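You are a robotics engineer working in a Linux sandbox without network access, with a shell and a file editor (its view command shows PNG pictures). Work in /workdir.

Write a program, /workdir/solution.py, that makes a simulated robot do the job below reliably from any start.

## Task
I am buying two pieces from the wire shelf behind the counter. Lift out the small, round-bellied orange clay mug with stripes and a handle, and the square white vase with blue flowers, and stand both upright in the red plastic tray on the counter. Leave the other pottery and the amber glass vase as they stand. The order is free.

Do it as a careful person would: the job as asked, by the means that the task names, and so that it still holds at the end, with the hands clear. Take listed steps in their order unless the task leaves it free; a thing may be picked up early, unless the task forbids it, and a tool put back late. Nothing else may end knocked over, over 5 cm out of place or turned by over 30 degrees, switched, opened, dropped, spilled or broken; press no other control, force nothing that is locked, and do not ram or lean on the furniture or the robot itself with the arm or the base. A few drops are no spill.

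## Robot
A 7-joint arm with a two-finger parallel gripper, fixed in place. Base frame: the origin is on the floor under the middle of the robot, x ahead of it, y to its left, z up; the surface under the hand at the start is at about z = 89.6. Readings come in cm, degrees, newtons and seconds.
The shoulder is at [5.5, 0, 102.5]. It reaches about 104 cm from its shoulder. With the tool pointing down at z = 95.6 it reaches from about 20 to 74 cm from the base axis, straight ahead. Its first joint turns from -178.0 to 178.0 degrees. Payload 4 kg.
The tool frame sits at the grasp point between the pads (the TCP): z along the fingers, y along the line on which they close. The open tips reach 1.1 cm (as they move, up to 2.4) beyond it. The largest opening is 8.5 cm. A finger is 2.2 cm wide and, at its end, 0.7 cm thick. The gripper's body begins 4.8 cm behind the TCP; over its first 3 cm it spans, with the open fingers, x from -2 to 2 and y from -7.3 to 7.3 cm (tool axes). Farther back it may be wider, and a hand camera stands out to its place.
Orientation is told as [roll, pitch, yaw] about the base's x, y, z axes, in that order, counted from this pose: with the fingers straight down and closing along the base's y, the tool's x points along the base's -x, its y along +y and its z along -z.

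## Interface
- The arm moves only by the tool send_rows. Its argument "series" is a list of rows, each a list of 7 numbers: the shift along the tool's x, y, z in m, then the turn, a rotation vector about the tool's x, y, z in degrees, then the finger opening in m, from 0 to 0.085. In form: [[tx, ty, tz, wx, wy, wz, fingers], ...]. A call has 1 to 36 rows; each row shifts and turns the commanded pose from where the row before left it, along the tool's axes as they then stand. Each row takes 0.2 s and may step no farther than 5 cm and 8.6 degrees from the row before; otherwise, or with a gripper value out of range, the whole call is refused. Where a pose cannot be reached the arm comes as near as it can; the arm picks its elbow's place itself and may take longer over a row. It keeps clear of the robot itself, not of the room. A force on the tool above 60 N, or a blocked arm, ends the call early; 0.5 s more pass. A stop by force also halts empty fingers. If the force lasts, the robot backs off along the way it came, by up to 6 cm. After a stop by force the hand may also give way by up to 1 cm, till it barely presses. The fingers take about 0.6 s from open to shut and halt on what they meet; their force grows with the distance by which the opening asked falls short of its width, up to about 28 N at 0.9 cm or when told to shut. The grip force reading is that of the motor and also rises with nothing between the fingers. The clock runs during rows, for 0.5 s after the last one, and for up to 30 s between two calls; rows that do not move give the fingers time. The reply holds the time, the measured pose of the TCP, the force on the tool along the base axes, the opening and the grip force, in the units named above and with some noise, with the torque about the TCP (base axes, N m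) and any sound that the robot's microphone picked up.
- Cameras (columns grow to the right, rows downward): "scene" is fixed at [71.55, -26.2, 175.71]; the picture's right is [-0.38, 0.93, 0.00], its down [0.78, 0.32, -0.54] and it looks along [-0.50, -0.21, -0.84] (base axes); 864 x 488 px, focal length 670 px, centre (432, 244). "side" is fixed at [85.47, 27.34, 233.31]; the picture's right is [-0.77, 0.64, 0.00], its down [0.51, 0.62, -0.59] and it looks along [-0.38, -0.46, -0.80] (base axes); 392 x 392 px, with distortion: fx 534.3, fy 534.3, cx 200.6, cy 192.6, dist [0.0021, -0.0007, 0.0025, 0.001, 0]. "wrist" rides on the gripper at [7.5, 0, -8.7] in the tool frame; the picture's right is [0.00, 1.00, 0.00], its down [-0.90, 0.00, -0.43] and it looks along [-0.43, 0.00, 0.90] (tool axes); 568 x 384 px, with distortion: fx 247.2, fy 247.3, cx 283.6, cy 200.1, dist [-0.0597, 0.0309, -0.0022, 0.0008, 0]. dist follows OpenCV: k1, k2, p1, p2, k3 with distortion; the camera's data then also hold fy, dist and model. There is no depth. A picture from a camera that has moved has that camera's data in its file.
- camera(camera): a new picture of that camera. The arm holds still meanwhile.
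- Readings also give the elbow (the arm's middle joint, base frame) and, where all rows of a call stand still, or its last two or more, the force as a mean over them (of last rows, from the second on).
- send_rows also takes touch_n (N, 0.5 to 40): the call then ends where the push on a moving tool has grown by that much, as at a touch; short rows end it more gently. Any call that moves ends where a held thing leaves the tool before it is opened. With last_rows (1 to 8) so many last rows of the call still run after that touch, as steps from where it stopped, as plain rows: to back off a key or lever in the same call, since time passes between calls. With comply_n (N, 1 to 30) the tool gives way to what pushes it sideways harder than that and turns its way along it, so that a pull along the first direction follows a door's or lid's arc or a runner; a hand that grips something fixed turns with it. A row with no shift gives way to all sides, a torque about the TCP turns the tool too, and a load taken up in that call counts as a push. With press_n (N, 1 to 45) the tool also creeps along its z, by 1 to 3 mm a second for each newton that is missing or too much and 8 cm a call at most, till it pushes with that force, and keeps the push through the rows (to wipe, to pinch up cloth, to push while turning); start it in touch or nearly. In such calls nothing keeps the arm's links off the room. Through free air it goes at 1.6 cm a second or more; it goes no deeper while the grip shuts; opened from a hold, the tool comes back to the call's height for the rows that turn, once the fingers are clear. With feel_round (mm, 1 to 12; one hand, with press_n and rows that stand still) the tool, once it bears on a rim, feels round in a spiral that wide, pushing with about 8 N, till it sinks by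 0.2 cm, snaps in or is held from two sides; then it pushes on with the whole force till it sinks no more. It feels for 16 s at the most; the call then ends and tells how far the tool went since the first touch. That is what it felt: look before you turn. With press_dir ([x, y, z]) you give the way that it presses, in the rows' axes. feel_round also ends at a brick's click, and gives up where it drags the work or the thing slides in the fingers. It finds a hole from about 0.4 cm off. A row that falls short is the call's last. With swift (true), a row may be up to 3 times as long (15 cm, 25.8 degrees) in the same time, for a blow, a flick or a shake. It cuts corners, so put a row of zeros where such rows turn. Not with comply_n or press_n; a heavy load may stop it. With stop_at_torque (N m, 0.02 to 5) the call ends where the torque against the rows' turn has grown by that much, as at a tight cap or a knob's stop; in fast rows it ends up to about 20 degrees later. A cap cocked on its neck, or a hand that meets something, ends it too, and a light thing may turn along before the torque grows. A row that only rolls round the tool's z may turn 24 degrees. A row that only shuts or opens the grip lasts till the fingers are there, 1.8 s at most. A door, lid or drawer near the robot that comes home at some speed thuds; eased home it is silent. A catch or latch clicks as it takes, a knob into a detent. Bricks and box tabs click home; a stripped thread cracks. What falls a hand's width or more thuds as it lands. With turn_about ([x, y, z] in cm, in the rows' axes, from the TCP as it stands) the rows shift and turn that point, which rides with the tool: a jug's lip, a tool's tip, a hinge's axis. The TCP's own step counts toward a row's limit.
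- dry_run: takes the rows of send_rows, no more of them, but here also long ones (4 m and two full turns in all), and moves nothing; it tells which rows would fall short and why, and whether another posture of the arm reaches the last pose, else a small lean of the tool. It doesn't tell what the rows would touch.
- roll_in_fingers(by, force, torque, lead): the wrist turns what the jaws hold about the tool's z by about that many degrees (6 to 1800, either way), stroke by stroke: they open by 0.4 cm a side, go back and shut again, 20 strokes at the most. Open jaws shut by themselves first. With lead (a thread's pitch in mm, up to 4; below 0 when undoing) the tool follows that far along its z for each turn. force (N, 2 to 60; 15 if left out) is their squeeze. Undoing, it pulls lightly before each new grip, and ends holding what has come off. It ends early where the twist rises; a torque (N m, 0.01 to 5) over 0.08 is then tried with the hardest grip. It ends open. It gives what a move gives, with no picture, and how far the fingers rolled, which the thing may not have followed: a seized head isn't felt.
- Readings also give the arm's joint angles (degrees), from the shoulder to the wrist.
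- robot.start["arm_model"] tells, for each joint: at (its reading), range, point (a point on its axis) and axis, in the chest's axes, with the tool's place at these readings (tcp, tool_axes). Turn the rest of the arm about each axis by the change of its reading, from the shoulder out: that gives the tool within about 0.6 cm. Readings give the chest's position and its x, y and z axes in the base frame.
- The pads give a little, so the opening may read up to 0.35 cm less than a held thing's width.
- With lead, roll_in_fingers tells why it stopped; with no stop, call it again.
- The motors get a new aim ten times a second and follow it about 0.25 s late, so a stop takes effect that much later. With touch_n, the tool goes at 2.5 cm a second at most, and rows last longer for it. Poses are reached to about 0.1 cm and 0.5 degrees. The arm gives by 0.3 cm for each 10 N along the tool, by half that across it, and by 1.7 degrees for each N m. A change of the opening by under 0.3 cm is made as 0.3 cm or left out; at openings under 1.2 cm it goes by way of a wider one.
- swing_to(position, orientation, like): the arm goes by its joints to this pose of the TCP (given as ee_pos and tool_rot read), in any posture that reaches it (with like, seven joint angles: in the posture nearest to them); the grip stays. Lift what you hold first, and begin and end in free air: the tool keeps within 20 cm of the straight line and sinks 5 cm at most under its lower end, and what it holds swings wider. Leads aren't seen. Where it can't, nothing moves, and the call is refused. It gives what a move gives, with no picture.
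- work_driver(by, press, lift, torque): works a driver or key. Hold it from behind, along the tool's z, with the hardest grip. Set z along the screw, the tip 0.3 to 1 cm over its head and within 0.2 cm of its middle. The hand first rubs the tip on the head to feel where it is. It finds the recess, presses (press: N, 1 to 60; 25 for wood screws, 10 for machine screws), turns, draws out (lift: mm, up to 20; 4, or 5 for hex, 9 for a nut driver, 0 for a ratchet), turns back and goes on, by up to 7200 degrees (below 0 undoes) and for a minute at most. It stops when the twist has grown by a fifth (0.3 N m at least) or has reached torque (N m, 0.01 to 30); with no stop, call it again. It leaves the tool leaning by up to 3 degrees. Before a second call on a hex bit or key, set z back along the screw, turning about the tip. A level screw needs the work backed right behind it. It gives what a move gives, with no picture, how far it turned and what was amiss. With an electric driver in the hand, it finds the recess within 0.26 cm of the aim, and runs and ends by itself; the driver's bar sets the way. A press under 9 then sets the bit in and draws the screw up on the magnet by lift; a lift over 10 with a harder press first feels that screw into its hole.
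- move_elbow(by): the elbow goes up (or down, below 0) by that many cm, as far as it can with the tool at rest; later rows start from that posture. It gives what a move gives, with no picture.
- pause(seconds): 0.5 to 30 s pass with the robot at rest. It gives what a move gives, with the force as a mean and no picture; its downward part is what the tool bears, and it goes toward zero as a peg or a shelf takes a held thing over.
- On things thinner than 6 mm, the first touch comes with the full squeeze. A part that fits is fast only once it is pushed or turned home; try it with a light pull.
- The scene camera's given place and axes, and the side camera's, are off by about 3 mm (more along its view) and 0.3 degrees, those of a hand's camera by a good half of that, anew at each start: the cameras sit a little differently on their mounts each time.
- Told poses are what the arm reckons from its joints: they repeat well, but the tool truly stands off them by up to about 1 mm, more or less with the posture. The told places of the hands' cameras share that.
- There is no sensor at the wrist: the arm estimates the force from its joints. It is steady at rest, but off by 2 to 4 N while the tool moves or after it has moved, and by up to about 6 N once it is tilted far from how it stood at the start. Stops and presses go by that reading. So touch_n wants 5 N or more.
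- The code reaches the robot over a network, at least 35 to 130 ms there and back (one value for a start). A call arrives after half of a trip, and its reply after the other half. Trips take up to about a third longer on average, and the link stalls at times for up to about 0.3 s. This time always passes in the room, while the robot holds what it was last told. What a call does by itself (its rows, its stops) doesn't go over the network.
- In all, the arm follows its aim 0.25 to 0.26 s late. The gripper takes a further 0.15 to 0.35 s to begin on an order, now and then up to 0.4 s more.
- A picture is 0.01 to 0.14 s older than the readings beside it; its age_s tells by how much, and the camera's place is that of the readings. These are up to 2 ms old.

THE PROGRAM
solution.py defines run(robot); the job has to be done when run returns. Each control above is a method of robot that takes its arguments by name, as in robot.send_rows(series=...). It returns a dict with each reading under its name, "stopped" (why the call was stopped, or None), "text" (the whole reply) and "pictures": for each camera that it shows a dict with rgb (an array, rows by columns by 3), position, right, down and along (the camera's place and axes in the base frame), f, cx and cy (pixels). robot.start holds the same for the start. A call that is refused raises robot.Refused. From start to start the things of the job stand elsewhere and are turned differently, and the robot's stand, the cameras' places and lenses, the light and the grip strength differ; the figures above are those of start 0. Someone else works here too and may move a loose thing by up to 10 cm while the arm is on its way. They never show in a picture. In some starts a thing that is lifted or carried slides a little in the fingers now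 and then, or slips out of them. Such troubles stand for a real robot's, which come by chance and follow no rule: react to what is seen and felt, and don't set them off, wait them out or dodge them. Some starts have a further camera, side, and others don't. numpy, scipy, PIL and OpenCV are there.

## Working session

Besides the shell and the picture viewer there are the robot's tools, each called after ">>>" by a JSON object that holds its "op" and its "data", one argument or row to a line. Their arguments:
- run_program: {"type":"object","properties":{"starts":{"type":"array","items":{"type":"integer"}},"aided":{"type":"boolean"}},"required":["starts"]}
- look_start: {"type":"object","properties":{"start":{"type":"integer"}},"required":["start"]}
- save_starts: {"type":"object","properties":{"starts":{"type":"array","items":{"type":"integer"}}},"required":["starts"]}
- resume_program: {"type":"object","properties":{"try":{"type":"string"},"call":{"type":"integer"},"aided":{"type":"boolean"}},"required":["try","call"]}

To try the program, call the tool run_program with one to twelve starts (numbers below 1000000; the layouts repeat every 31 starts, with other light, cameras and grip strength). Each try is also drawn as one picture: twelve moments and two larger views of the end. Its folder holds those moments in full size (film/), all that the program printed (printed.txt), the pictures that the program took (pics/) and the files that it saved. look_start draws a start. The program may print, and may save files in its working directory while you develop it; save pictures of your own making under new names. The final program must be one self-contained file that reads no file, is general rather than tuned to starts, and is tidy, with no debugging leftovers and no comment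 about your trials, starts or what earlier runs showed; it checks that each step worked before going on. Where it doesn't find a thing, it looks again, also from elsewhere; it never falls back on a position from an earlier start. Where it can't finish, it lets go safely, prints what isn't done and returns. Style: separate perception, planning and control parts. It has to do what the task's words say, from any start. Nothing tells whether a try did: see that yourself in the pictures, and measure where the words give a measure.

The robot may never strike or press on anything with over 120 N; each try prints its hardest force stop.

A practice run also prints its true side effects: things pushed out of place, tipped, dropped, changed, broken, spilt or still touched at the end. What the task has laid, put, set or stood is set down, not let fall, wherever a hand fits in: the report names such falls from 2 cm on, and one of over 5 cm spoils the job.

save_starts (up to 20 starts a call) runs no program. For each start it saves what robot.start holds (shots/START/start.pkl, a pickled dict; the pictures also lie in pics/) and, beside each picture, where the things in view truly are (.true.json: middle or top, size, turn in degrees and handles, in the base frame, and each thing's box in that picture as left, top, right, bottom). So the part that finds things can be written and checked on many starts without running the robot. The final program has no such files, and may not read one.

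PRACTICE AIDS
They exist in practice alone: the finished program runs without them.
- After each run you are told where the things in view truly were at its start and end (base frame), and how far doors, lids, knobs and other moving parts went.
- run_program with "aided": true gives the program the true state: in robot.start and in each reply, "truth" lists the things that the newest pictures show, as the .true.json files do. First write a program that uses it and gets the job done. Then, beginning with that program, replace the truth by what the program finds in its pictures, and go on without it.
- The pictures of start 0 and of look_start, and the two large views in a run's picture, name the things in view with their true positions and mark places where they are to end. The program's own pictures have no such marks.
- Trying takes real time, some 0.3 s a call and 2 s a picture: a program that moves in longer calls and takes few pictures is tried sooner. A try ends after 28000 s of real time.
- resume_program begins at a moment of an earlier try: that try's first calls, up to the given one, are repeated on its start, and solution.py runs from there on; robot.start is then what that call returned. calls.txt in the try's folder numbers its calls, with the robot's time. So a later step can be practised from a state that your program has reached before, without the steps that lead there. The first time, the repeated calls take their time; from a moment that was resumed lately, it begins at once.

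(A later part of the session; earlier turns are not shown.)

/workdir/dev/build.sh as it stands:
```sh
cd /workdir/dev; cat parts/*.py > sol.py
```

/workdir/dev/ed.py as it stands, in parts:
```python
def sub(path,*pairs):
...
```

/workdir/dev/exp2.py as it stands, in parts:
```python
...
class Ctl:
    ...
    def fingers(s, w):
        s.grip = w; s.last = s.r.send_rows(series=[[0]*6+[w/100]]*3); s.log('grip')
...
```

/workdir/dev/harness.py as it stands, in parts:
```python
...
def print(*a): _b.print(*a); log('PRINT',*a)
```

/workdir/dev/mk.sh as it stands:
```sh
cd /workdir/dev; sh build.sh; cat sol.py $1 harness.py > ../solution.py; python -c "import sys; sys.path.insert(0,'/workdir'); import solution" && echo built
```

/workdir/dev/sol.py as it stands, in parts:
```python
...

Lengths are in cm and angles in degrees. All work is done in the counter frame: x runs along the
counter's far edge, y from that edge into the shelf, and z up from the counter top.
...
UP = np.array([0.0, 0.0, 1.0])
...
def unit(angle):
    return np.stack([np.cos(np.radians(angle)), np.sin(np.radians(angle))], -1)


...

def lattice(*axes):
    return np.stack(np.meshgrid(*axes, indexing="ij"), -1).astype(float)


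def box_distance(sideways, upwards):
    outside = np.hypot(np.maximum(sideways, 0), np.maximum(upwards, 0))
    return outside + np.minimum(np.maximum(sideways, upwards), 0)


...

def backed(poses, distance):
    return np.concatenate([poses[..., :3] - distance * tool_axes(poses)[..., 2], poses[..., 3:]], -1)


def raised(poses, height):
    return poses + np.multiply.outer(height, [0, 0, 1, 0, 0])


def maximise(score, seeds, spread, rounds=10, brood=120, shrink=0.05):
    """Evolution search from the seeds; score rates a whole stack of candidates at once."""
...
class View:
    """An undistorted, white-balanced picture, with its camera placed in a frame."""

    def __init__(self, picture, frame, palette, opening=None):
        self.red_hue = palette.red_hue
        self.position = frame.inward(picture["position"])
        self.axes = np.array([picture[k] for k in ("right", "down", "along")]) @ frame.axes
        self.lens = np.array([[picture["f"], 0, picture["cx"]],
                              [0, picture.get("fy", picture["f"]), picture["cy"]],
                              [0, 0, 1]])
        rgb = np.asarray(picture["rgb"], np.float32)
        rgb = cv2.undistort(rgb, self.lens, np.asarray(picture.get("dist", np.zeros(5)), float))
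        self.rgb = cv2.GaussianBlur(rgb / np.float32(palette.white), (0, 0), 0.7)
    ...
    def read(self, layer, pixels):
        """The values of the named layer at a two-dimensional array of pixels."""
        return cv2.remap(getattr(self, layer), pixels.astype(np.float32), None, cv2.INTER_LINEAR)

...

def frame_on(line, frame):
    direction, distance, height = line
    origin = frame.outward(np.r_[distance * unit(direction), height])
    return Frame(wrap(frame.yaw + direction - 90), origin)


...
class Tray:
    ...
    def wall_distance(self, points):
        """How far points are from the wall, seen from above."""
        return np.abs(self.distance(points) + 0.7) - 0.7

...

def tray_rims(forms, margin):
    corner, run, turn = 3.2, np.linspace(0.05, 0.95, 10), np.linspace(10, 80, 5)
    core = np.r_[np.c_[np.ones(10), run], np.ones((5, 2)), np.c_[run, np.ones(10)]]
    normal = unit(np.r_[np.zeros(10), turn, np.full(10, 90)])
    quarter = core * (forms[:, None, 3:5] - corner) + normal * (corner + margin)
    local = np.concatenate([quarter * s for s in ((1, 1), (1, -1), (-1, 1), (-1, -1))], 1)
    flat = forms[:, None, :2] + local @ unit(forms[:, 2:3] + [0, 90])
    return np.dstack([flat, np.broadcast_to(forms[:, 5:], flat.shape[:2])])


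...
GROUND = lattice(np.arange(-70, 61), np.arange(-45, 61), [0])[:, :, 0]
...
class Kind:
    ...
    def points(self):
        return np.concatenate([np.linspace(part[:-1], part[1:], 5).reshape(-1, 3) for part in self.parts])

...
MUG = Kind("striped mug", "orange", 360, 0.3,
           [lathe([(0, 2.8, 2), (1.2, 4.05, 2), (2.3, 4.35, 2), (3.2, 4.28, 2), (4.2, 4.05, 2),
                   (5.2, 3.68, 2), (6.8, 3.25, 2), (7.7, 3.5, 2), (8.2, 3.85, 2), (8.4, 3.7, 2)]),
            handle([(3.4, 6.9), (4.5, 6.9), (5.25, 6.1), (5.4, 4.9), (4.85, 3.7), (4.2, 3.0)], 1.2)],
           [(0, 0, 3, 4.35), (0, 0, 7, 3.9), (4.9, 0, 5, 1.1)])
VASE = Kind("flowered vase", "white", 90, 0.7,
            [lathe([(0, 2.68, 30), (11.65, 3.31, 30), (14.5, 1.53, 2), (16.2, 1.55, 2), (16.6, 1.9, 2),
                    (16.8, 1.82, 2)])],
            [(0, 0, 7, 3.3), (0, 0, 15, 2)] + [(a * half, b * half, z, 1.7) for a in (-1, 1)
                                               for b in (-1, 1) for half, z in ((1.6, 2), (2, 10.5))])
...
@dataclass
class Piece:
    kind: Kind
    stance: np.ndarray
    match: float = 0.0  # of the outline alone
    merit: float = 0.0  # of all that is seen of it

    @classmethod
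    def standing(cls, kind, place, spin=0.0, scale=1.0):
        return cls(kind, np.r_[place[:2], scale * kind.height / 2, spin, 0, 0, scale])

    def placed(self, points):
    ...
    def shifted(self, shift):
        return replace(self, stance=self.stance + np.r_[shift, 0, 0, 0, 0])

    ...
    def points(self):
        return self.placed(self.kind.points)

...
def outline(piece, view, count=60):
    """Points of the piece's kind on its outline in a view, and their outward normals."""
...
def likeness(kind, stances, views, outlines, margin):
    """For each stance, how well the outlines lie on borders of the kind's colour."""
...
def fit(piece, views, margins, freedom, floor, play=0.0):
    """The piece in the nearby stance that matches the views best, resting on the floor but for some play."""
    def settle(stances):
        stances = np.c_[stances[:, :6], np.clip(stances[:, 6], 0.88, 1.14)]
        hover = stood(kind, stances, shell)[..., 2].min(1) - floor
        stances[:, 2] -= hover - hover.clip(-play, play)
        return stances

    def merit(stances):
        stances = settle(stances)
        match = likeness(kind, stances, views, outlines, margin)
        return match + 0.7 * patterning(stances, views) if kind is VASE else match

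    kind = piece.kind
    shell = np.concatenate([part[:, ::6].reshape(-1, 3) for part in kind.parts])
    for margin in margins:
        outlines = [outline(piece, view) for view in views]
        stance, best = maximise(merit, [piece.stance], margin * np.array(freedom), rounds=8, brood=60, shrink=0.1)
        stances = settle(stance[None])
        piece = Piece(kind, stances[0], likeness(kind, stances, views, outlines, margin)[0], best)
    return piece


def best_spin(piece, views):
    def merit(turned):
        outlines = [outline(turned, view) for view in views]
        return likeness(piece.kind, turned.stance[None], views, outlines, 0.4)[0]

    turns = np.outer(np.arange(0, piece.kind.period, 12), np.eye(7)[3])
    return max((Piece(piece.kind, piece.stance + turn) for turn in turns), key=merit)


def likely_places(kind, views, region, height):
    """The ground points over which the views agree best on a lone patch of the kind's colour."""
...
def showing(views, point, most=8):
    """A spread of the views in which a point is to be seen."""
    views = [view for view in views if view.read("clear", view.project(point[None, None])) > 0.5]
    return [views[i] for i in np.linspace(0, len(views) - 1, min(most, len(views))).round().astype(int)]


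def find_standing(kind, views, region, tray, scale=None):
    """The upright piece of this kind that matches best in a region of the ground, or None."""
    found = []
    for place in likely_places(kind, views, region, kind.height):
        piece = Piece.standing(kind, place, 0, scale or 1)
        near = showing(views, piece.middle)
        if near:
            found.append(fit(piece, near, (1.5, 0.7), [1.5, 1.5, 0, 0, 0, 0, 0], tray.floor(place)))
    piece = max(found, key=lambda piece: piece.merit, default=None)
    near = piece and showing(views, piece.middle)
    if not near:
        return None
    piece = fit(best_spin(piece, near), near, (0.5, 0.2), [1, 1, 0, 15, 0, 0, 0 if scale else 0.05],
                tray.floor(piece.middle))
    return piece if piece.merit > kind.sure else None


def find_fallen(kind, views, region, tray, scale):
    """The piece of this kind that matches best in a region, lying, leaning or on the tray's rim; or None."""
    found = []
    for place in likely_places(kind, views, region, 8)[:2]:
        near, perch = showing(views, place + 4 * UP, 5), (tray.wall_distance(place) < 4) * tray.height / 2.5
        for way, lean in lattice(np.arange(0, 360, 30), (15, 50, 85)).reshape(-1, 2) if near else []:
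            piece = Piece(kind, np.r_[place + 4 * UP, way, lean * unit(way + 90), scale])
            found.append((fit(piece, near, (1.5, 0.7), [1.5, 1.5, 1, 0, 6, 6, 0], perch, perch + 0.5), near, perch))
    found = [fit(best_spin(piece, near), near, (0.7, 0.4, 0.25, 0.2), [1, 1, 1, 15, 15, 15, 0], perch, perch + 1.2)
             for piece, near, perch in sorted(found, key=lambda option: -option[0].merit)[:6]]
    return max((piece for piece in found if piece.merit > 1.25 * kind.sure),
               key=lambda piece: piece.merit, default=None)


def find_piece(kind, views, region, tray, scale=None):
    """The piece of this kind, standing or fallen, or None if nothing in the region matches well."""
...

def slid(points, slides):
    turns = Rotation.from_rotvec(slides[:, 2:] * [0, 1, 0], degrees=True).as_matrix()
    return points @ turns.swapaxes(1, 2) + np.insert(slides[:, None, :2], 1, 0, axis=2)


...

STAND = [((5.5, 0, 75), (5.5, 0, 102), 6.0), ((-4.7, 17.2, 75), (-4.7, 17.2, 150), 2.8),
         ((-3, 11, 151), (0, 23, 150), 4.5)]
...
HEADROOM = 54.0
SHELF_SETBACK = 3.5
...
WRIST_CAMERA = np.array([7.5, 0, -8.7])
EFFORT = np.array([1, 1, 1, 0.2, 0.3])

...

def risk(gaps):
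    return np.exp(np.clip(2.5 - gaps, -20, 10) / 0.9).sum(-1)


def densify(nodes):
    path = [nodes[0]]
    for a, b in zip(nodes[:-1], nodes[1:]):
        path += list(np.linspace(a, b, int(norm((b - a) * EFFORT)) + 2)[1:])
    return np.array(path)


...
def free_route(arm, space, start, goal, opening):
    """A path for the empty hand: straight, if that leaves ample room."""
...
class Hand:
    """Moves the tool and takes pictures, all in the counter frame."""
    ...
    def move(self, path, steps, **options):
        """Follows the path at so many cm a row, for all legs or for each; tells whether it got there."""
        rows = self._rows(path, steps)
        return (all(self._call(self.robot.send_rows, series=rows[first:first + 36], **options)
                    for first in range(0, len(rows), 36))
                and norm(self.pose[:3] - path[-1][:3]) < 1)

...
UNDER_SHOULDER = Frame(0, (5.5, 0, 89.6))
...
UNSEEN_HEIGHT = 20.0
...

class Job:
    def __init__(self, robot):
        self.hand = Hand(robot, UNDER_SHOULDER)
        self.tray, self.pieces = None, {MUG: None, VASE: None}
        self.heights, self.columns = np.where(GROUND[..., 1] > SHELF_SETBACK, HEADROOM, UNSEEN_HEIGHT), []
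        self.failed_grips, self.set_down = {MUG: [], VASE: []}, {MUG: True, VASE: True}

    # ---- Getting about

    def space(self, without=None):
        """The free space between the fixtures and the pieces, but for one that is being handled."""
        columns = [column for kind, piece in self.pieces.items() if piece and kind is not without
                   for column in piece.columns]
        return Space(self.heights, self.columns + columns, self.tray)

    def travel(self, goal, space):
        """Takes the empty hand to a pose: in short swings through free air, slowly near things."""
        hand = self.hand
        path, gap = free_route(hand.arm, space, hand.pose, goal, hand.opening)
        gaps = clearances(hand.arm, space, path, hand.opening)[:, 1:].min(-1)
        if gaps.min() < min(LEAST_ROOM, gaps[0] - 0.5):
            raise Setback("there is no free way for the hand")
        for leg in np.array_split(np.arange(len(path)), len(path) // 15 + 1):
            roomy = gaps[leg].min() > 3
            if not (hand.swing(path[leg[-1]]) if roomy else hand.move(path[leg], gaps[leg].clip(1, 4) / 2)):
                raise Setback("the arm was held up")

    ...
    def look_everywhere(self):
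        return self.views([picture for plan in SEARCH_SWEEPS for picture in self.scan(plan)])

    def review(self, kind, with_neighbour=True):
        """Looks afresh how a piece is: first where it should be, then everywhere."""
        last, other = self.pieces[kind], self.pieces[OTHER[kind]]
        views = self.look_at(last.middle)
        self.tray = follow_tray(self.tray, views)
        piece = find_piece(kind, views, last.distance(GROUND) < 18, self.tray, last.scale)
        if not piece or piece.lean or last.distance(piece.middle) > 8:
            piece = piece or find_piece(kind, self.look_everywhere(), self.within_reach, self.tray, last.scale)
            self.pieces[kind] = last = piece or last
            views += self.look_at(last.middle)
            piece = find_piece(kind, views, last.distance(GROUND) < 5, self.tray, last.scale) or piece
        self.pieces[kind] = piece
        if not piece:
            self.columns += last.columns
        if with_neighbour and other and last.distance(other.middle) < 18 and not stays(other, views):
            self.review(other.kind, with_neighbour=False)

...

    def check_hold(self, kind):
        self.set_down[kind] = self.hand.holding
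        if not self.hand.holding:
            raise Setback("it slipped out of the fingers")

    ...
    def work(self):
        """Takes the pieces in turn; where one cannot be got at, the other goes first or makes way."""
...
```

```bash
cd /workdir/dev && sh mk.sh && awk 'length>105{print FILENAME":"FNR": "length": "$0}' parts/*.py; python -m pyflakes sol.py 2>&1 | head; python - <<'EOF'
import ast,re
s=open('/workdir/dev/sol.py').read(); t=ast.parse(s)
for n in ast.walk(t):
    names=[]
    if isinstance(n,(ast.FunctionDef,ast.ClassDef)): names=[n.name]
    elif isinstance(n,ast.Name) and isinstance(n.ctx,ast.Store): names=[n.id]
    elif isinstance(n,ast.alias): names=[n.asname or n.name]
    for k in names:
        if len(re.findall(r'\b'+k+r'\b',s))<2: print('unused',k)
for f in ast.walk(t):
    if isinstance(f,ast.FunctionDef):
        st={n.id for n in ast.walk(f) if isinstance(n,ast.Name) and isinstance(n.ctx,ast.Store)}|{a.arg for a in f.args.args}
        ld={n.id for n in ast.walk(f) if isinstance(n,ast.Name) and isinstance(n.ctx,ast.Load)}
        if st-ld-{'_','self'}: print(f.name,st-ld-{'_','self'})
EOF
```

```text
built
parts/10_view.py:148: 110:     """Rates lines as the far edge of a light strip, as deep as the counter, that lies before a dark shelf."""
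parts/10_view.py:151: 107:                           beside(lines, offset + outward * margin, 70, 100), "bare") for margin in margins]
parts/20_map.py:97: 108:     for (run,) in ndimage.find_objects(ndimage.label(ndimage.binary_closing(tall.any(1), iterations=2))[0]):
parts/30_pieces.py:31: 106:         return np.concatenate([np.linspace(part[:-1], part[1:], 5).reshape(-1, 3) for part in self.parts])
parts/30_pieces.py:156: 107:     """Points and normals of the vase's flowered faces, of the ring under its lip, and of the lip's top."""
parts/30_pieces.py:172: 109:     """For each stance of the vase, how well the views show its flowers, its blue ring and its dark mouth."""
parts/30_pieces.py:195: 109:     """The piece in the nearby stance that matches the views best, resting on the floor but for some play."""
parts/30_pieces.py:211: 114:         stance, best = maximise(merit, [piece.stance], margin * np.array(freedom), rounds=8, brood=60, shrink=0.1)
parts/30_pieces.py:261: 109:     """The piece of this kind that matches best in a region, lying, leaning or on the tray's rim; or None."""
parts/30_pieces.py:264: 108:         near, perch = showing(views, place + 4 * UP, 5), (tray.wall_distance(place) < 4) * tray.height / 2.5
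parts/30_pieces.py:267: 116:             found.append((fit(piece, near, (1.5, 0.7), [1.5, 1.5, 1, 0, 6, 6, 0], perch, perch + 0.5), near, perch))
parts/30_pieces.py:268: 115:     found = [fit(best_spin(piece, near), near, (0.7, 0.4, 0.25, 0.2), [1, 1, 1, 15, 15, 15, 0], perch, perch + 1.2)
parts/30_pieces.py:288: 112:     return bool(views) and likeness(piece.kind, piece.stance[None], views, outlines, 0.4)[0] > 0.7 * piece.match
parts/30_pieces.py:314: 109:         shown = (depth < ndimage.minimum(depth, cells, cells) + 1.2) & (view.read("clear", pixels)[0] > 0.99)
parts/45_space.py:32: 112:         """How far points are above the counter and the tray, with some allowance for their being well known."""
parts/45_space.py:115: 130:     cost = risk(np.c_[gaps, sight / 2, poses[:, 2] / 2 - 5]) + (turn / 100) ** 2 + (squint / 50) ** 2 + distance / 15 - slope / 25
parts/50_plan.py:23: 107:          VASE: Hold(height=16.55, depths=(-0.2, -0.65, -0.7), width=3.55, opening=6.0, slant=120, skew=12)}
parts/50_plan.py:62: 109:     stages = np.array([poses, backed(poses, STANDOFF / 2), backed(poses, STANDOFF), raised(poses, LOW_LIFT)])
parts/50_plan.py:84: 108:     """The path along which a fallen piece swings upright in the fingers, and the piece as it then hangs."""
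parts/50_plan.py:90: 108:     arc = foot + Rotation.from_rotvec(-share * np.r_[piece.stance[4:6], 0], degrees=True).apply(held - foot)
parts/60_hand.py:44: 106:         return View(picture, self.frame, self.palettes[camera], self.width if camera == "wrist" else None)
parts/60_hand.py:60: 108:         times = np.r_[0, np.cumsum(np.maximum(norm(legs[:, :3]) / steps, norm(legs[:, 3:]) / turns) + 1e-9)]
parts/70_job.py:10: 117: SEARCH_SWEEPS = [dict(xs=(-36, -22, -8, 6, 20), y=y, z=31, tilt=tilt) for y, tilt in ((-17, 15), (-2, 35), (14, 55))]
parts/70_job.py:21: 106:         self.heights, self.columns = np.where(GROUND[..., 1] > SHELF_SETBACK, HEADROOM, UNSEEN_HEIGHT), []
parts/70_job.py:41: 108:             if not (hand.swing(path[leg[-1]]) if roomy else hand.move(path[leg], gaps[leg].clip(1, 4) / 2)):
parts/70_job.py:67: 110:         """Sets the frame by pairs of a picture and its camera's name; tells whether they show the counter."""
parts/70_job.py:86: 106:         """Brings the hand up over the middle of the counter; the robot's own mast may bar any one way."""
parts/70_job.py:111: 109:         self.columns = [(*post, POST_RADIUS + 0.3, 99) for post in find_posts(counter + front, self.heights)]
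parts/70_job.py:142: 111:             piece = piece or find_piece(kind, self.look_everywhere(), self.within_reach, self.tray, last.scale)
parts/70_job.py:165: 114:             self.pieces[kind], pose, expected = self.pieces[kind].shifted(shift), pose + np.r_[shift, 0, 0], match
parts/70_job.py:221: 117:             hand.move([raised(rest, min(1, hand.pose[2] - rest[2])), raised(rest, -2.5)], (0.5, 0.12), touch_n=force)
parts/70_job.py:282: 106:         while waiting := [kind for kind in order if self.needs_moving(kind) and tries[kind] < MOST_TRIES]:
python3.13: No module named pyflakes
smooth_costs {'out'}
travel {'gap'}
```

```bash
cd /workdir/dev && cat > e9.py <<'EOF'
from ed import sub
sub('00_head.py',
('''Lengths are in cm''','''The robot finds the counter, sweeps its wrist camera over counter and shelf, maps what stands there
and fits models of the tray and the two pieces to the pictures. It takes each piece by its rim,
carries it low to the tray, lowers it till it touches, and looks again to see how it stands.

Lengths are in cm'''),
('''def lattice(*axes):
''','''def lattice(*axes):
    """All combinations of the given values, as a grid of points."""
'''),
('''def box_distance(sideways, upwards):
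''','''def box_distance(sideways, upwards):
    """The signed distance from a corner, given the distances from its two faces."""
'''),
('''def backed(poses, distance):
''','''def backed(poses, distance):
    """The poses drawn back along the fingers."""
'''))
sub('10_view.py',
('''    """An undistorted, white-balanced picture, with its camera placed in a frame."""''',
'''    """An undistorted, white-balanced picture, with its camera placed in a frame.

    Its layers tell for each pixel how far, from 0 to 1, it is clear of the fingers, red, dark and so on.
    """'''),
('''def frame_on(line, frame):
''','''def frame_on(line, frame):
    """The frame whose x axis is this line."""
'''),
('''def tray_rims(forms, margin):
''','''def tray_rims(forms, margin):
    """Points round the rim of each tray form, set outwards by a margin."""
'''))
sub('30_pieces.py',
('''class Piece:
''','''class Piece:
    """A piece of some kind in some stance, and how well it fitted the pictures."""
'''),
("""        stance, best = maximise(merit, [piece.stance], margin * np.array(freedom), rounds=8, brood=60, shrink=0.1)
""","""        stance, best = maximise(merit, [piece.stance], margin * np.array(freedom),
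                                rounds=8, brood=60, shrink=0.1)
"""),
('''def best_spin(piece, views):
''','''def best_spin(piece, views):
    """The piece, turned about its own axis so that it matches the views best."""
'''),
(("""    found = []
    for place in likely_places(kind, views, region, 8)[:2]:""","    return max((piece for piece in found if piece.merit > 1.25"),
'''    guesses, found = [], []
    for place in likely_places(kind, views, region, 8)[:2]:
        near = showing(views, place + 4 * UP, 5)
        perch = (tray.wall_distance(place) < 4) * tray.height / 2.5
        for way, lean in lattice(np.arange(0, 360, 30), (15, 50, 85)).reshape(-1, 2) if near else []:
            piece = Piece(kind, np.r_[place + 4 * UP, way, lean * unit(way + 90), scale])
            piece = fit(piece, near, (1.5, 0.7), [1.5, 1.5, 1, 0, 6, 6, 0], perch, perch + 0.5)
            guesses.append((piece, near, perch))
    for piece, near, perch in sorted(guesses, key=lambda guess: -guess[0].merit)[:6]:
        found.append(fit(best_spin(piece, near), near, (0.7, 0.4, 0.25, 0.2), [1, 1, 1, 15, 15, 15, 0],
                         perch, perch + 1.2))
'''),
("""    outlines = [outline(piece, view) for view in views]
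    return bool(views) and likeness(""","""    if not views:
        return False
    outlines = [outline(piece, view) for view in views]
    return likeness("""),
('''def slid(points, slides):
''','''def slid(points, slides):
    """Points of the tool frame after each slide of (shift along x, shift along z, turn about y)."""
'''))
sub('40_arm.py',
("STAND = [","# The robot's foot, its camera mast and the mast's head, as (end, end, radius) in the base frame.\nSTAND = ["))
sub('45_space.py',
("How far points are above the counter and the tray, with some allowance for their being well known.","How far points are from counter and tray, with an allowance for these being well known."),
("""    cost = risk(np.c_[gaps, sight / 2, poses[:, 2] / 2 - 5]) + (turn / 100) ** 2 + (squint / 50) ** 2 + distance / 15 - slope / 25
""","""    cost = risk(np.c_[gaps, sight / 2, poses[:, 2] / 2 - 5])
    cost += (turn / 100) ** 2 + (squint / 50) ** 2 + distance / 15 - slope / 25
"""),
('''def risk(gaps):
''','''def risk(gaps):
    """A cost that rises steeply as any of the gaps closes."""
'''),
('''def densify(nodes):
''','''def densify(nodes):
    """The path through these poses, in steps of about 1 cm."""
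'''),
("EFFORT = np.array([1, 1, 1, 0.2, 0.3])","EFFORT = np.array([1, 1, 1, 0.2, 0.3])  # weighs the turns of a pose against its shifts"))
sub('70_job.py',
("""z=31, tilt=tilt) for y, tilt""","""z=31, tilt=tilt)
                 for y, tilt"""),
(("class Job:","    # ---- Getting about"),
'''class Job:
    """What is known of the room, and the steps of the work."""

    def __init__(self, robot):
        self.hand = Hand(robot, UNDER_SHOULDER)
        self.heights = np.where(GROUND[..., 1] > SHELF_SETBACK, HEADROOM, UNSEEN_HEIGHT)
        self.columns = []
        self.tray = None
        self.pieces = {MUG: None, VASE: None}
        self.failed_grips = {MUG: [], VASE: []}
        self.set_down = {MUG: True, VASE: True}

'''),
("        path, gap = free_route(","        path, _ = free_route("),
("""            piece = piece or find_piece(kind, self.look_everywhere(), self.within_reach, self.tray, last.scale)
""","""            if not piece:
                piece = find_piece(kind, self.look_everywhere(), self.within_reach, self.tray, last.scale)
"""),
("""            self.pieces[kind], pose, expected = self.pieces[kind].shifted(shift), pose + np.r_[shift, 0, 0], match
""","""            self.pieces[kind] = self.pieces[kind].shifted(shift)
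            pose, expected = pose + np.r_[shift, 0, 0], match
"""),
("""            hand.move([raised(rest, min(1, hand.pose[2] - rest[2])), raised(rest, -2.5)], (0.5, 0.12), touch_n=force)
""","""            path = [raised(rest, min(1, hand.pose[2] - rest[2])), raised(rest, -2.5)]
            hand.move(path, (0.5, 0.12), touch_n=force)
"""),
('''    def check_hold(self, kind):
''','''    def check_hold(self, kind):
        """Makes sure that the piece is still held; one that slipped out has yet to be set down."""
'''))
EOF
python e9.py && sh mk.sh && awk 'length>110' sol.py; grep -n "truth" harness.py | cut -c1-120
```

```text
built
15:                c=kw['camera']; s.shots.append((c,rep['pictures'][c],{k:v for k,v in s.last.items() if k not in('pict
19:                tr=' '.join('%s%s y%d t%d'%(t['name'][-4:],hand.frame.inward(t['centre']).round(1).tolist(),wrap(t['y
```

```bash
cd /workdir && sh dev/mk.sh && wc -l dev/sol.py solution.py && ls runs | tail -3
```

```text
built
  1629 dev/sol.py
  1683 solution.py
  3312 total
032_start41
032_start418
032_start99
```

```bash
cd /workdir && sed -n 1,520p dev/sol.py
```

```text
"""Stand the striped clay mug and the square flowered vase upright in the red tray.

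The robot finds the counter, sweeps its wrist camera over counter and shelf, maps what stands there
and fits models of the tray and the two pieces to the pictures. It takes each piece by its rim,
carries it low to the tray, lowers it till it touches, and looks again to see how it stands.

Lengths are in cm and angles in degrees. All work is done in the counter frame: x runs along the
counter's far edge, y from that edge into the shelf, and z up from the counter top.
A tool pose is (x, y, z, heading, tilt). The fingers always close along a level line; at tilt 0
they point straight down, and a positive tilt swings them up towards the heading.
"""
from dataclasses import dataclass, replace
from functools import cached_property
from itertools import islice

import cv2
import numpy as np
from scipy import ndimage
from scipy.spatial.distance import cdist
from scipy.spatial.transform import Rotation


# ======================================================================================
# Geometry
# ======================================================================================

UP = np.array([0.0, 0.0, 1.0])
TOOL_DOWN = np.diag([-1.0, 1.0, -1.0])


def wrap(angle):
    return (angle + 180) % 360 - 180


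def unit(angle):
    return np.stack([np.cos(np.radians(angle)), np.sin(np.radians(angle))], -1)


def bearing(vector):
    return np.degrees(np.arctan2(vector[..., 1], vector[..., 0]))


def norm(vector):
    return np.linalg.norm(vector, axis=-1)


def ramp(value, zero, one):
    return np.clip((value - zero) / (one - zero), 0, 1)


def lattice(*axes):
    """All combinations of the given values, as a grid of points."""
    return np.stack(np.meshgrid(*axes, indexing="ij"), -1).astype(float)


def box_distance(sideways, upwards):
    """The signed distance from a corner, given the distances from its two faces."""
    outside = np.hypot(np.maximum(sideways, 0), np.maximum(upwards, 0))
    return outside + np.minimum(np.maximum(sideways, upwards), 0)


def tool_axes(poses):
    """The tool's x, y and z axes, as columns."""
    (ch, sh), (ct, st) = (np.moveaxis(unit(poses[..., k]), -1, 0) for k in (3, 4))
    columns = ([ch * ct, sh * ct, st], [sh, -ch, 0 * ch], [ch * st, sh * st, -ct])
    return np.stack([np.stack(column, -1) for column in columns], -1)


def to_tool(pose, points):
    return (points - pose[:3]) @ tool_axes(pose)


def from_tool(poses, points):
    return poses[..., None, :3] + points @ np.swapaxes(tool_axes(poses), -1, -2)


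def backed(poses, distance):
    """The poses drawn back along the fingers."""
    return np.concatenate([poses[..., :3] - distance * tool_axes(poses)[..., 2], poses[..., 3:]], -1)


def raised(poses, height):
    return poses + np.multiply.outer(height, [0, 0, 1, 0, 0])


def maximise(score, seeds, spread, rounds=10, brood=120, shrink=0.05):
    """Evolution search from the seeds; score rates a whole stack of candidates at once."""
    rng = np.random.default_rng(0)
    best = np.array(seeds, float)
    scores = score(best)
    for scale in np.geomspace(1, shrink, rounds):
        shape = (brood, *best.shape[1:])
        change = rng.normal(size=shape) * (rng.random(shape) < 0.7) * spread * scale
        new = best[rng.integers(len(best), size=brood)] + change
        best, scores = np.concatenate([best, new]), np.concatenate([scores, score(new)])
        keep = np.argsort(-scores)[:max(4, brood // 25)]
        best, scores = best[keep], scores[keep]
    return best[0], float(scores[0])


class Frame:
    """A level frame, given by its yaw and its origin in the robot's base frame."""

    def __init__(self, yaw=0.0, origin=(0, 0, 0)):
        self.yaw, self.origin = yaw, np.array(origin, float)
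        self.axes = Rotation.from_euler("z", yaw, degrees=True).as_matrix()

    def inward(self, point):
        return (np.asarray(point) - self.origin) @ self.axes

    def outward(self, point):
        return self.axes @ point + self.origin


# ======================================================================================
# Perception: pictures
# ======================================================================================

@dataclass
class Palette:
    """How a camera renders the white of the counter top and the red of the tray."""
    white: tuple = (255.0, 255.0, 255.0)
    red_hue: float = 7.0


class View:
    """An undistorted, white-balanced picture, with its camera placed in a frame.

    Its layers tell for each pixel how far, from 0 to 1, it is clear of the fingers, red, dark and so on.
    """

    def __init__(self, picture, frame, palette, opening=None):
        self.red_hue = palette.red_hue
        self.position = frame.inward(picture["position"])
        self.axes = np.array([picture[k] for k in ("right", "down", "along")]) @ frame.axes
        self.lens = np.array([[picture["f"], 0, picture["cx"]],
                              [0, picture.get("fy", picture["f"]), picture["cy"]],
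                              [0, 0, 1]])
        rgb = np.asarray(picture["rgb"], np.float32)
        rgb = cv2.undistort(rgb, self.lens, np.asarray(picture.get("dist", np.zeros(5)), float))
        self.rgb = cv2.GaussianBlur(rgb / np.float32(palette.white), (0, 0), 0.7)
        self.clear = np.pad(np.ones(np.subtract(rgb.shape[:2], 4), np.float32), 2)
        if opening is not None:
            self._mask_fingers(opening)

    def _mask_fingers(self, opening):
        tip, root = 0.042 * opening - 0.025, 0.054 * opening - 0.03
        top = 0.055 + 0.001 * opening ** 2
        outline = np.array([(tip, top), (tip + 0.125, top), (root + 0.21, top + 0.24),
                            (root + 0.56, top + 0.28), (root + 0.85, 0.62), (root + 0.85, 0.9),
                            (0, 0.9), (0, 0.63), (root, 0.63), (root, top + 0.38),
                            (tip, top + 0.22)])
        for side in (-1, 1):
            pixels = outline * [side, 1] * self.lens[0, 0] + self.lens[:2, 2]
            cv2.fillPoly(self.clear, [pixels.astype(np.int32)], 0)

    def project(self, points):
        seen = ((points - self.position) @ (self.lens @ self.axes).T).astype(np.float32)
        return np.where(seen[..., 2:] > 1, seen[..., :2] / np.maximum(seen[..., 2:], 1), -99)

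    def read(self, layer, pixels):
        """The values of the named layer at a two-dimensional array of pixels."""
        return cv2.remap(getattr(self, layer), pixels.astype(np.float32), None, cv2.INTER_LINEAR)

    def _coloured(self, hues, saturations, values):
        hue, saturation, value = cv2.split(cv2.cvtColor(self.rgb, cv2.COLOR_RGB2HSV))
        match = np.interp(wrap(hue), hues, (0, 1, 1, 0)).astype(np.float32)
        return match * ramp(saturation, *saturations) * ramp(value, *values)

    @cached_property
    def red(self):
        return self._coloured(self.red_hue + np.array([-28, -20, 3, 8]), (0.3, 0.6), (0.12, 0.28))

    @cached_property
    def orange(self):
        reddest = max(self.red_hue + 3, 5)
        return self._coloured((reddest, reddest + 5, 29, 36), (0.25, 0.5), (0.2, 0.55))

    @cached_property
    def amber(self):
        return self._coloured((15, 22, 48, 58), (0.15, 0.45), (0.1, 0.3))

    @cached_property
    def light(self):
        return self.rgb.min(-1)

    @cached_property
    def detail(self):
        tone = np.log(self.rgb.mean(-1) + 0.1)
        return np.tanh(5 * (cv2.GaussianBlur(tone, (0, 0), 1) - cv2.GaussianBlur(tone, (0, 0), 5)))

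    @cached_property
    def bare(self):
        """Where neither the fingers nor the tray are in the way."""
        tray = cv2.morphologyEx(self.red, cv2.MORPH_OPEN, np.ones((7, 7), np.uint8))
        return self.clear * ramp(cv2.dilate(tray, np.ones((5, 5), np.uint8)), 0.6, 0.2)

    @cached_property
    def dark(self):
        return ramp(self.rgb.max(-1), 0.35, 0.12)

    @cached_property
    def white(self):
        warmth = (self.rgb @ np.float32([0.45, 0.55, 0]) - self.light) / (self.rgb[..., 0] + 0.05)
        return ramp(self.light, 0.15, 0.45) * ramp(warmth, 0.22, 0.08)

    @cached_property
    def marks(self):
        """Small blue marks."""
        blue = self.rgb @ np.float32([-0.15, -0.85, 1]) / (self.rgb[..., 2] + 0.2)
        blue = cv2.morphologyEx(np.maximum(blue, 0), cv2.MORPH_TOPHAT, np.ones((15, 15), np.uint8))
        return cv2.GaussianBlur(ramp(blue, 0.025, 0.09), (0, 0), 1.5)

    @cached_property
    def flowered(self):
        """How much blue pattern on a white ground there is around each pixel."""
        blue = ramp(self.rgb[..., 2] - self.rgb[..., :2].max(-1), 0.08, 0.16)
        ground = ramp(cv2.blur(self.white, (9, 9)), 0.6, 0.9)
        return ramp(cv2.GaussianBlur(blue * ground, (0, 0), 8), 0, 0.03)


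def consensus(views, layer, points, doubt=1.0):
    """The mean of a layer at the points, over the views that show them; few views count less."""
    total, count = 0.0, doubt
    for view in views:
        pixels = view.project(points.reshape(len(points), -1, 3))
        clear = view.read("clear", pixels)
        total, count = total + clear * view.read(layer, pixels), count + clear
    return (total / count).reshape(points.shape[:-1])


def contrast(views, layer, inner, outer, mask="clear"):
    """How much a layer falls from the inner points to the outer ones, per view and point."""
    falls = []
    for view in views:
        a, b = view.project(inner), view.project(outer)
        clear = view.read(mask, a) * view.read(mask, b)
        falls.append(clear * (view.read(layer, a) - view.read(layer, b)))
    return np.array(falls)


# ======================================================================================
# Perception: counter and tray
# ======================================================================================

COUNTER_DEPTH = 32.0
WIRE_RADIUS = 0.15
TRAY_FLOOR = 0.4


def beside(lines, offset, reach=55, count=120):
    """Points at an offset from each line; a line is (direction of its normal, distance, height)."""
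    normal = np.pad(unit(lines[:, :1]), ((0, 0), (0, 0), (0, 1)))
    along = np.linspace(-reach, reach, count)[:, None] * np.cross(normal, UP)
    return (lines[:, 1, None, None] + offset) * normal + lines[:, 2, None, None] * UP + along


def edge_contrast(views, lines, margin):
    """Rates lines as the counter's far edge, by how the light ends there in all views."""
    falls = contrast(views, "light", beside(lines, -margin), beside(lines, margin), "bare")
    return np.sqrt(np.maximum(falls, 0).mean(-1)).mean(0) ** 2


def counter_likeness(views, lines, *margins):
    """Rates lines as the far edge of a light strip, as deep as the counter, that lies before a dark shelf."""
    def edge(offset, outward, full):
        falls = [contrast(views, "light", beside(lines, offset - outward * margin, 70, 100),
                          beside(lines, offset + outward * margin, 70, 100), "bare") for margin in margins]
        return np.sqrt(np.clip(np.min(falls, axis=0) / full, -1, 1).mean(-1).clip(0)).mean(0)

    def lightness(offsets):
        points = np.concatenate([beside(lines, offset, 38, 20) for offset in offsets], 1)
        pixels = [view.project(points) for view in views]
        bare, light = (np.hstack([view.read(layer, at) for view, at in zip(views, pixels)])
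                       for layer in ("bare", "light"))
        return (bare * (light - 0.4)).sum(1) / (bare.sum(1) + 10)

    step = lightness(-np.linspace(3, COUNTER_DEPTH - 3, 5)) - lightness(np.linspace(3, 20, 4))
    return (edge(0, 1, 0.5) + edge(-COUNTER_DEPTH, -1, 0.2)) ** 2 * step


def frame_on(line, frame):
    """The frame whose x axis is this line."""
    direction, distance, height = line
    origin = frame.outward(np.r_[distance * unit(direction), height])
    return Frame(wrap(frame.yaw + direction - 90), origin)


def find_counter(views, frame):
    """The counter frame, roughly, and how clearly the counter is seen."""
    lines = lattice(np.arange(0, 360, 2), np.arange(30, 75), [0]).reshape(-1, 3)
    lines = lines[np.argsort(-counter_likeness(views, lines, 2.5))[:500]]
    line, strength = maximise(lambda lines: counter_likeness(views, lines, 1, 2.5, 5), lines, [2, 1, 0])
    return frame_on(line, frame), strength


def refine_counter(views, frame):
    """The counter frame, set at the level where the shelf's wires coincide in all views."""
    def sharpness(level):
        deck = lattice(np.arange(-25, 25, 0.1), np.arange(6, 18, 0.5), [level])
        return np.square(np.diff(consensus(views, "light", deck), axis=0)).mean()

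    line = [90, 0, max(np.arange(-3, 3, 0.1), key=sharpness) + WIRE_RADIUS]
    for margin in (1.0, 0.2):
        line, _ = maximise(lambda lines: edge_contrast(views, lines, margin), [line], [1.5, 1, 0])
    return frame_on(line, frame)


def find_palette(views):
    """The palette, from views of the counter that are not yet balanced."""
    top = lattice(np.arange(-35, 35), np.arange(-26, -2), [0])[:, :, 0]
    colours = np.concatenate([view.read("rgb", view.project(top))[
        view.read("clear", view.project(top)) > 0.99] for view in views])
    white = np.median(colours[colours.min(-1) >= np.median(colours.min(-1))], axis=0)
    hue, saturation, _ = cv2.cvtColor((colours / white)[None], cv2.COLOR_RGB2HSV)[0].T
    reds = wrap(hue)[(saturation > 0.6) & (np.abs(wrap(hue)) < 18)]
    return Palette(255 * white, np.median(reds) if len(reds) > 50 else 0.0)


@dataclass
class Tray:
    form: np.ndarray  # x, y, yaw, half length, half width, and the height of the rim's outer edge

    @property
    def middle(self):
        return np.r_[self.form[:2], TRAY_FLOOR]

    @property
    def height(self):
        return max(self.form[5] + 0.3, 3.6)

    def ends(self, inset):
        return [self.form[:2] + side * (self.form[3] - inset) * unit(self.form[2]) for side in (-1, 1)]

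    def distance(self, points):
        """How far points lie outside the rim, seen from above; negative inside."""
        local = (points[..., :2] - self.form[:2]) @ unit(self.form[2] + np.array([0, 90])).T
        return box_distance(*np.moveaxis(np.abs(local) - self.form[3:5], -1, 0))

    def wall_distance(self, points):
        """How far points are from the wall, seen from above."""
        return np.abs(self.distance(points) + 0.7) - 0.7

    def floor(self, point):
        """The height at which something would stand at this point."""
        return TRAY_FLOOR if self.distance(point) < 0 else 0.0


def tray_rims(forms, margin):
    """Points round the rim of each tray form, set outwards by a margin."""
    corner, run, turn = 3.2, np.linspace(0.05, 0.95, 10), np.linspace(10, 80, 5)
    core = np.r_[np.c_[np.ones(10), run], np.ones((5, 2)), np.c_[run, np.ones(10)]]
    normal = unit(np.r_[np.zeros(10), turn, np.full(10, 90)])
    quarter = core * (forms[:, None, 3:5] - corner) + normal * (corner + margin)
    local = np.concatenate([quarter * s for s in ((1, 1), (1, -1), (-1, 1), (-1, -1))], 1)
    flat = forms[:, None, :2] + local @ unit(forms[:, 2:3] + [0, 90])
    return np.dstack([flat, np.broadcast_to(forms[:, 5:], flat.shape[:2])])


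def rim_contrast(views, forms, margin):
    return contrast(views, "red", tray_rims(forms, -margin), tray_rims(forms, margin)).mean((0, 2))


def find_tray(views):
    """The red tray on the counter, or None."""
    top = lattice(np.arange(-60, 60, 0.5), np.arange(-40, 10, 0.5), [3])[:, :, 0]
    red = ndimage.binary_opening(consensus(views, "red", top, 0.2) > 0.5, iterations=2)
    blobs, count = ndimage.label(ndimage.binary_closing(red, iterations=3))
    if not count:
        return None
    blob = top[blobs == 1 + np.argmax(np.bincount(blobs.ravel())[1:])]
    centre, (length, width), yaw = cv2.minAreaRect(blob[:, :2].astype(np.float32))
    if length < width:
        length, width, yaw = width, length, yaw + 90
    form = [*centre, yaw, length / 2, width / 2, 3.2]
    for margin in (1.0, 0.3):
        form, strength = maximise(lambda forms: rim_contrast(views, forms, margin), [form],
                                  margin * np.array([1, 1, 3, 1, 1, 0.5]))
    return Tray(form) if strength > 0.15 and form[3] > 10 and form[4] > 6 else None


def follow_tray(tray, views):
    """The same tray, or a new one if the views clearly show that it has been moved."""
    form = tray.form
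    for margin in (3.0, 1.0):
        form, strength = maximise(lambda forms: rim_contrast(views, forms, margin), [form],
                                  margin * np.array([2, 2, 6, 0, 0, 0]), brood=200)
    stayed = rim_contrast(views, tray.form[None], 1.0)[0] > 0.7 * strength
    return tray if stayed or strength < 0.2 else Tray(form)


# ======================================================================================
# Perception: what stands in the way
# ======================================================================================

GROUND = lattice(np.arange(-70, 61), np.arange(-45, 61), [0])[:, :, 0]
MAP_LEVELS = np.arange(1.0, 27)
POST_RADIUS = 1.4


def stereo_layer(view):
    """Colour with its fine detail stressed, and the mask as a fourth channel."""
    tone = np.sqrt(0.4 * view.rgb / view.rgb[view.clear > 0].mean())
    return np.dstack([3 * tone - 2 * cv2.GaussianBlur(tone, (0, 0), 4), view.clear])


def drops(view, partners):
    """How far below the camera each second pixel lies, by sweeping a level plane through the views."""
    rows, columns = view.clear.shape
    rays = np.linalg.inv(view.lens @ view.axes)
    own, layers = stereo_layer(view), [stereo_layer(other) for other in partners]
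    nearness = np.linspace(0.3, 2.8, 90) / view.position[2]
    costs = []
    for near in nearness:
        misfits = []
        for other, layer in zip(partners, layers):
            shear = np.eye(3) + near * np.outer(other.position - view.position, UP)
            warped = cv2.warpPerspective(layer, other.lens @ other.axes @ shear @ rays,
                                         (columns, rows), flags=cv2.WARP_INVERSE_MAP | cv2.INTER_LINEAR)
            misfit = np.minimum(cv2.transform(cv2.absdiff(own, warped), np.ones((1, 4))), 0.5)
            misfits.append(cv2.blur(misfit, (5, 5))[::2, ::2])
        costs.append(np.sort(misfits, axis=0)[:(len(partners) + 1) // 2].mean(0))
    costs = smooth_costs(np.stack(costs, -1))
    best = np.clip(costs.argmin(-1), 1, len(nearness) - 2)
    before, least, after = (np.take_along_axis(costs, best[..., None] + k, -1)[..., 0]
                            for k in (-1, 0, 1))
    level = best + np.clip((before - after) / (2 * (before + after - 2 * least) + 1e-6), -1, 1)
    drop = 1 / np.interp(level, np.arange(len(nearness)), nearness)
    return np.float32(drop * view.clear[::2, ::2])


def smooth_costs(costs, slope=0.03, jump=0.5):
    """Semi-global matching: neighbouring pixels prefer neighbouring depths."""
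    total = np.zeros_like(costs)
    for axis in (0, 1):
        for way in (1, -1):
            carried = np.zeros_like(costs.swapaxes(0, axis)[0])
            for cost, out in zip(costs.swapaxes(0, axis)[::way], total.swapaxes(0, axis)[::way]):
                carried -= carried.min(-1, keepdims=True)
                beside = cv2.erode(carried, np.ones((1, 3), np.uint8)) + slope
                carried = cost + np.minimum(np.minimum(carried, beside), jump)
                out += carried
    return total


def stereo_votes(sweep):
    """For each level over each ground point: how many views see it as solid, and how many as free."""
    voxels = GROUND.reshape(-1, 1, 3) + MAP_LEVELS[:, None] * UP
    votes = np.zeros((2, *voxels.shape[:2]))
    for view in sweep if len(sweep) > 2 else []:
        partners = sorted(sweep, key=lambda other: norm(other.position - view.position))[1:5]
        drop = cv2.remap(drops(view, partners), view.project(voxels) / 2, None, cv2.INTER_NEAREST)
        behind = norm(voxels - view.position) * (1 - drop / (view.position[2] - MAP_LEVELS))
        votes += (drop > 0) & np.array([(behind > -0.3) & (behind < 3), behind <= -0.3])
    return votes.reshape(2, *GROUND.shape[:2], -1)


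def height_map(votes):
    """The height of what stands on each ground point."""
    solid, free = votes
    filled = (solid >= 3) & (solid > free)
    lumps, _ = ndimage.label(filled)
    filled &= (np.bincount(lumps.ravel()) > 30)[lumps]
    return (filled * (MAP_LEVELS + 0.5)).max(-1)


def erased(heights, distance, top):
    """The height map without a thing and its fringe, given each ground point's distance from it."""
    low = heights < top + 3
    others = ndimage.binary_closing(heights > 0) & ~(low & (distance < 1.2))
    others = ndimage.binary_opening(others, iterations=2)
    return np.where(low & (distance < 4) & ~others, 0, heights)


def find_posts(views, heights):
    """The places of the shelf's front posts: tall spots of the map, set by their inner edges."""
    def edge(places, side):
        line = np.pad(places, ((0, 0), (0, 1)))[:, None] + np.arange(4, 28)[:, None] * UP
        total = 0.0
        for view in views:
            out = np.pad(unit(bearing(line - view.position) - 90 * side), ((0, 0), (0, 0), (0, 1)))
            total += contrast([view], "dark", line + (POST_RADIUS - 0.3) * out,
                              line + (POST_RADIUS + 0.3) * out)[0].mean(1)
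        return total

    tall = (heights > 21) & (np.abs(GROUND[..., 1] - 4) <= 3)
    posts = []
    for (run,) in ndimage.find_objects(ndimage.label(ndimage.binary_closing(tall.any(1), iterations=2))[0]):
        xs = GROUND[run, 0, 0]
        nearest, side = xs[np.abs(xs).argmin()], -np.sign(xs.mean())
        places = lattice(nearest - side * np.arange(0, 4, 0.2), np.arange(2.6, 4.5, 0.2)).reshape(-1, 2)
        post = places[edge(places, side).argmax()]
        posts += [post - (side * shift, 0) for shift in (0, 2, 4)]
    return posts


# ======================================================================================
# Perception: the pieces
# ======================================================================================

def lathe(profile):
    """Rings of points for a profile of (height, radius, power); power 2 is round, more is square."""
    height, radius, power = np.array(profile, float).T[..., None]
    around = unit(np.arange(0, 360, 7.5))
    reach = radius / (np.abs(around) ** power[..., None]).sum(-1) ** (1 / power)
    return np.dstack([reach[..., None] * around, np.broadcast_to(height, reach.shape)])


def handle(line, thickness):
    """Balls of points along a line of (radius, height)."""
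    ball = lathe([(np.sin(a), np.cos(a), 2) for a in np.linspace(-1.5, 1.5, 7)])[:, ::4]
    return np.array([ball.reshape(-1, 3) * thickness / 2 + (r, 0, z) for r, z in line])


@dataclass(eq=False)
class Kind:
    """A kind of piece at its usual size, standing on the origin with any handle towards x."""
    name: str
    colour: str    # the layer of a View that shows it
    period: float  # the spin after which it looks the same
```

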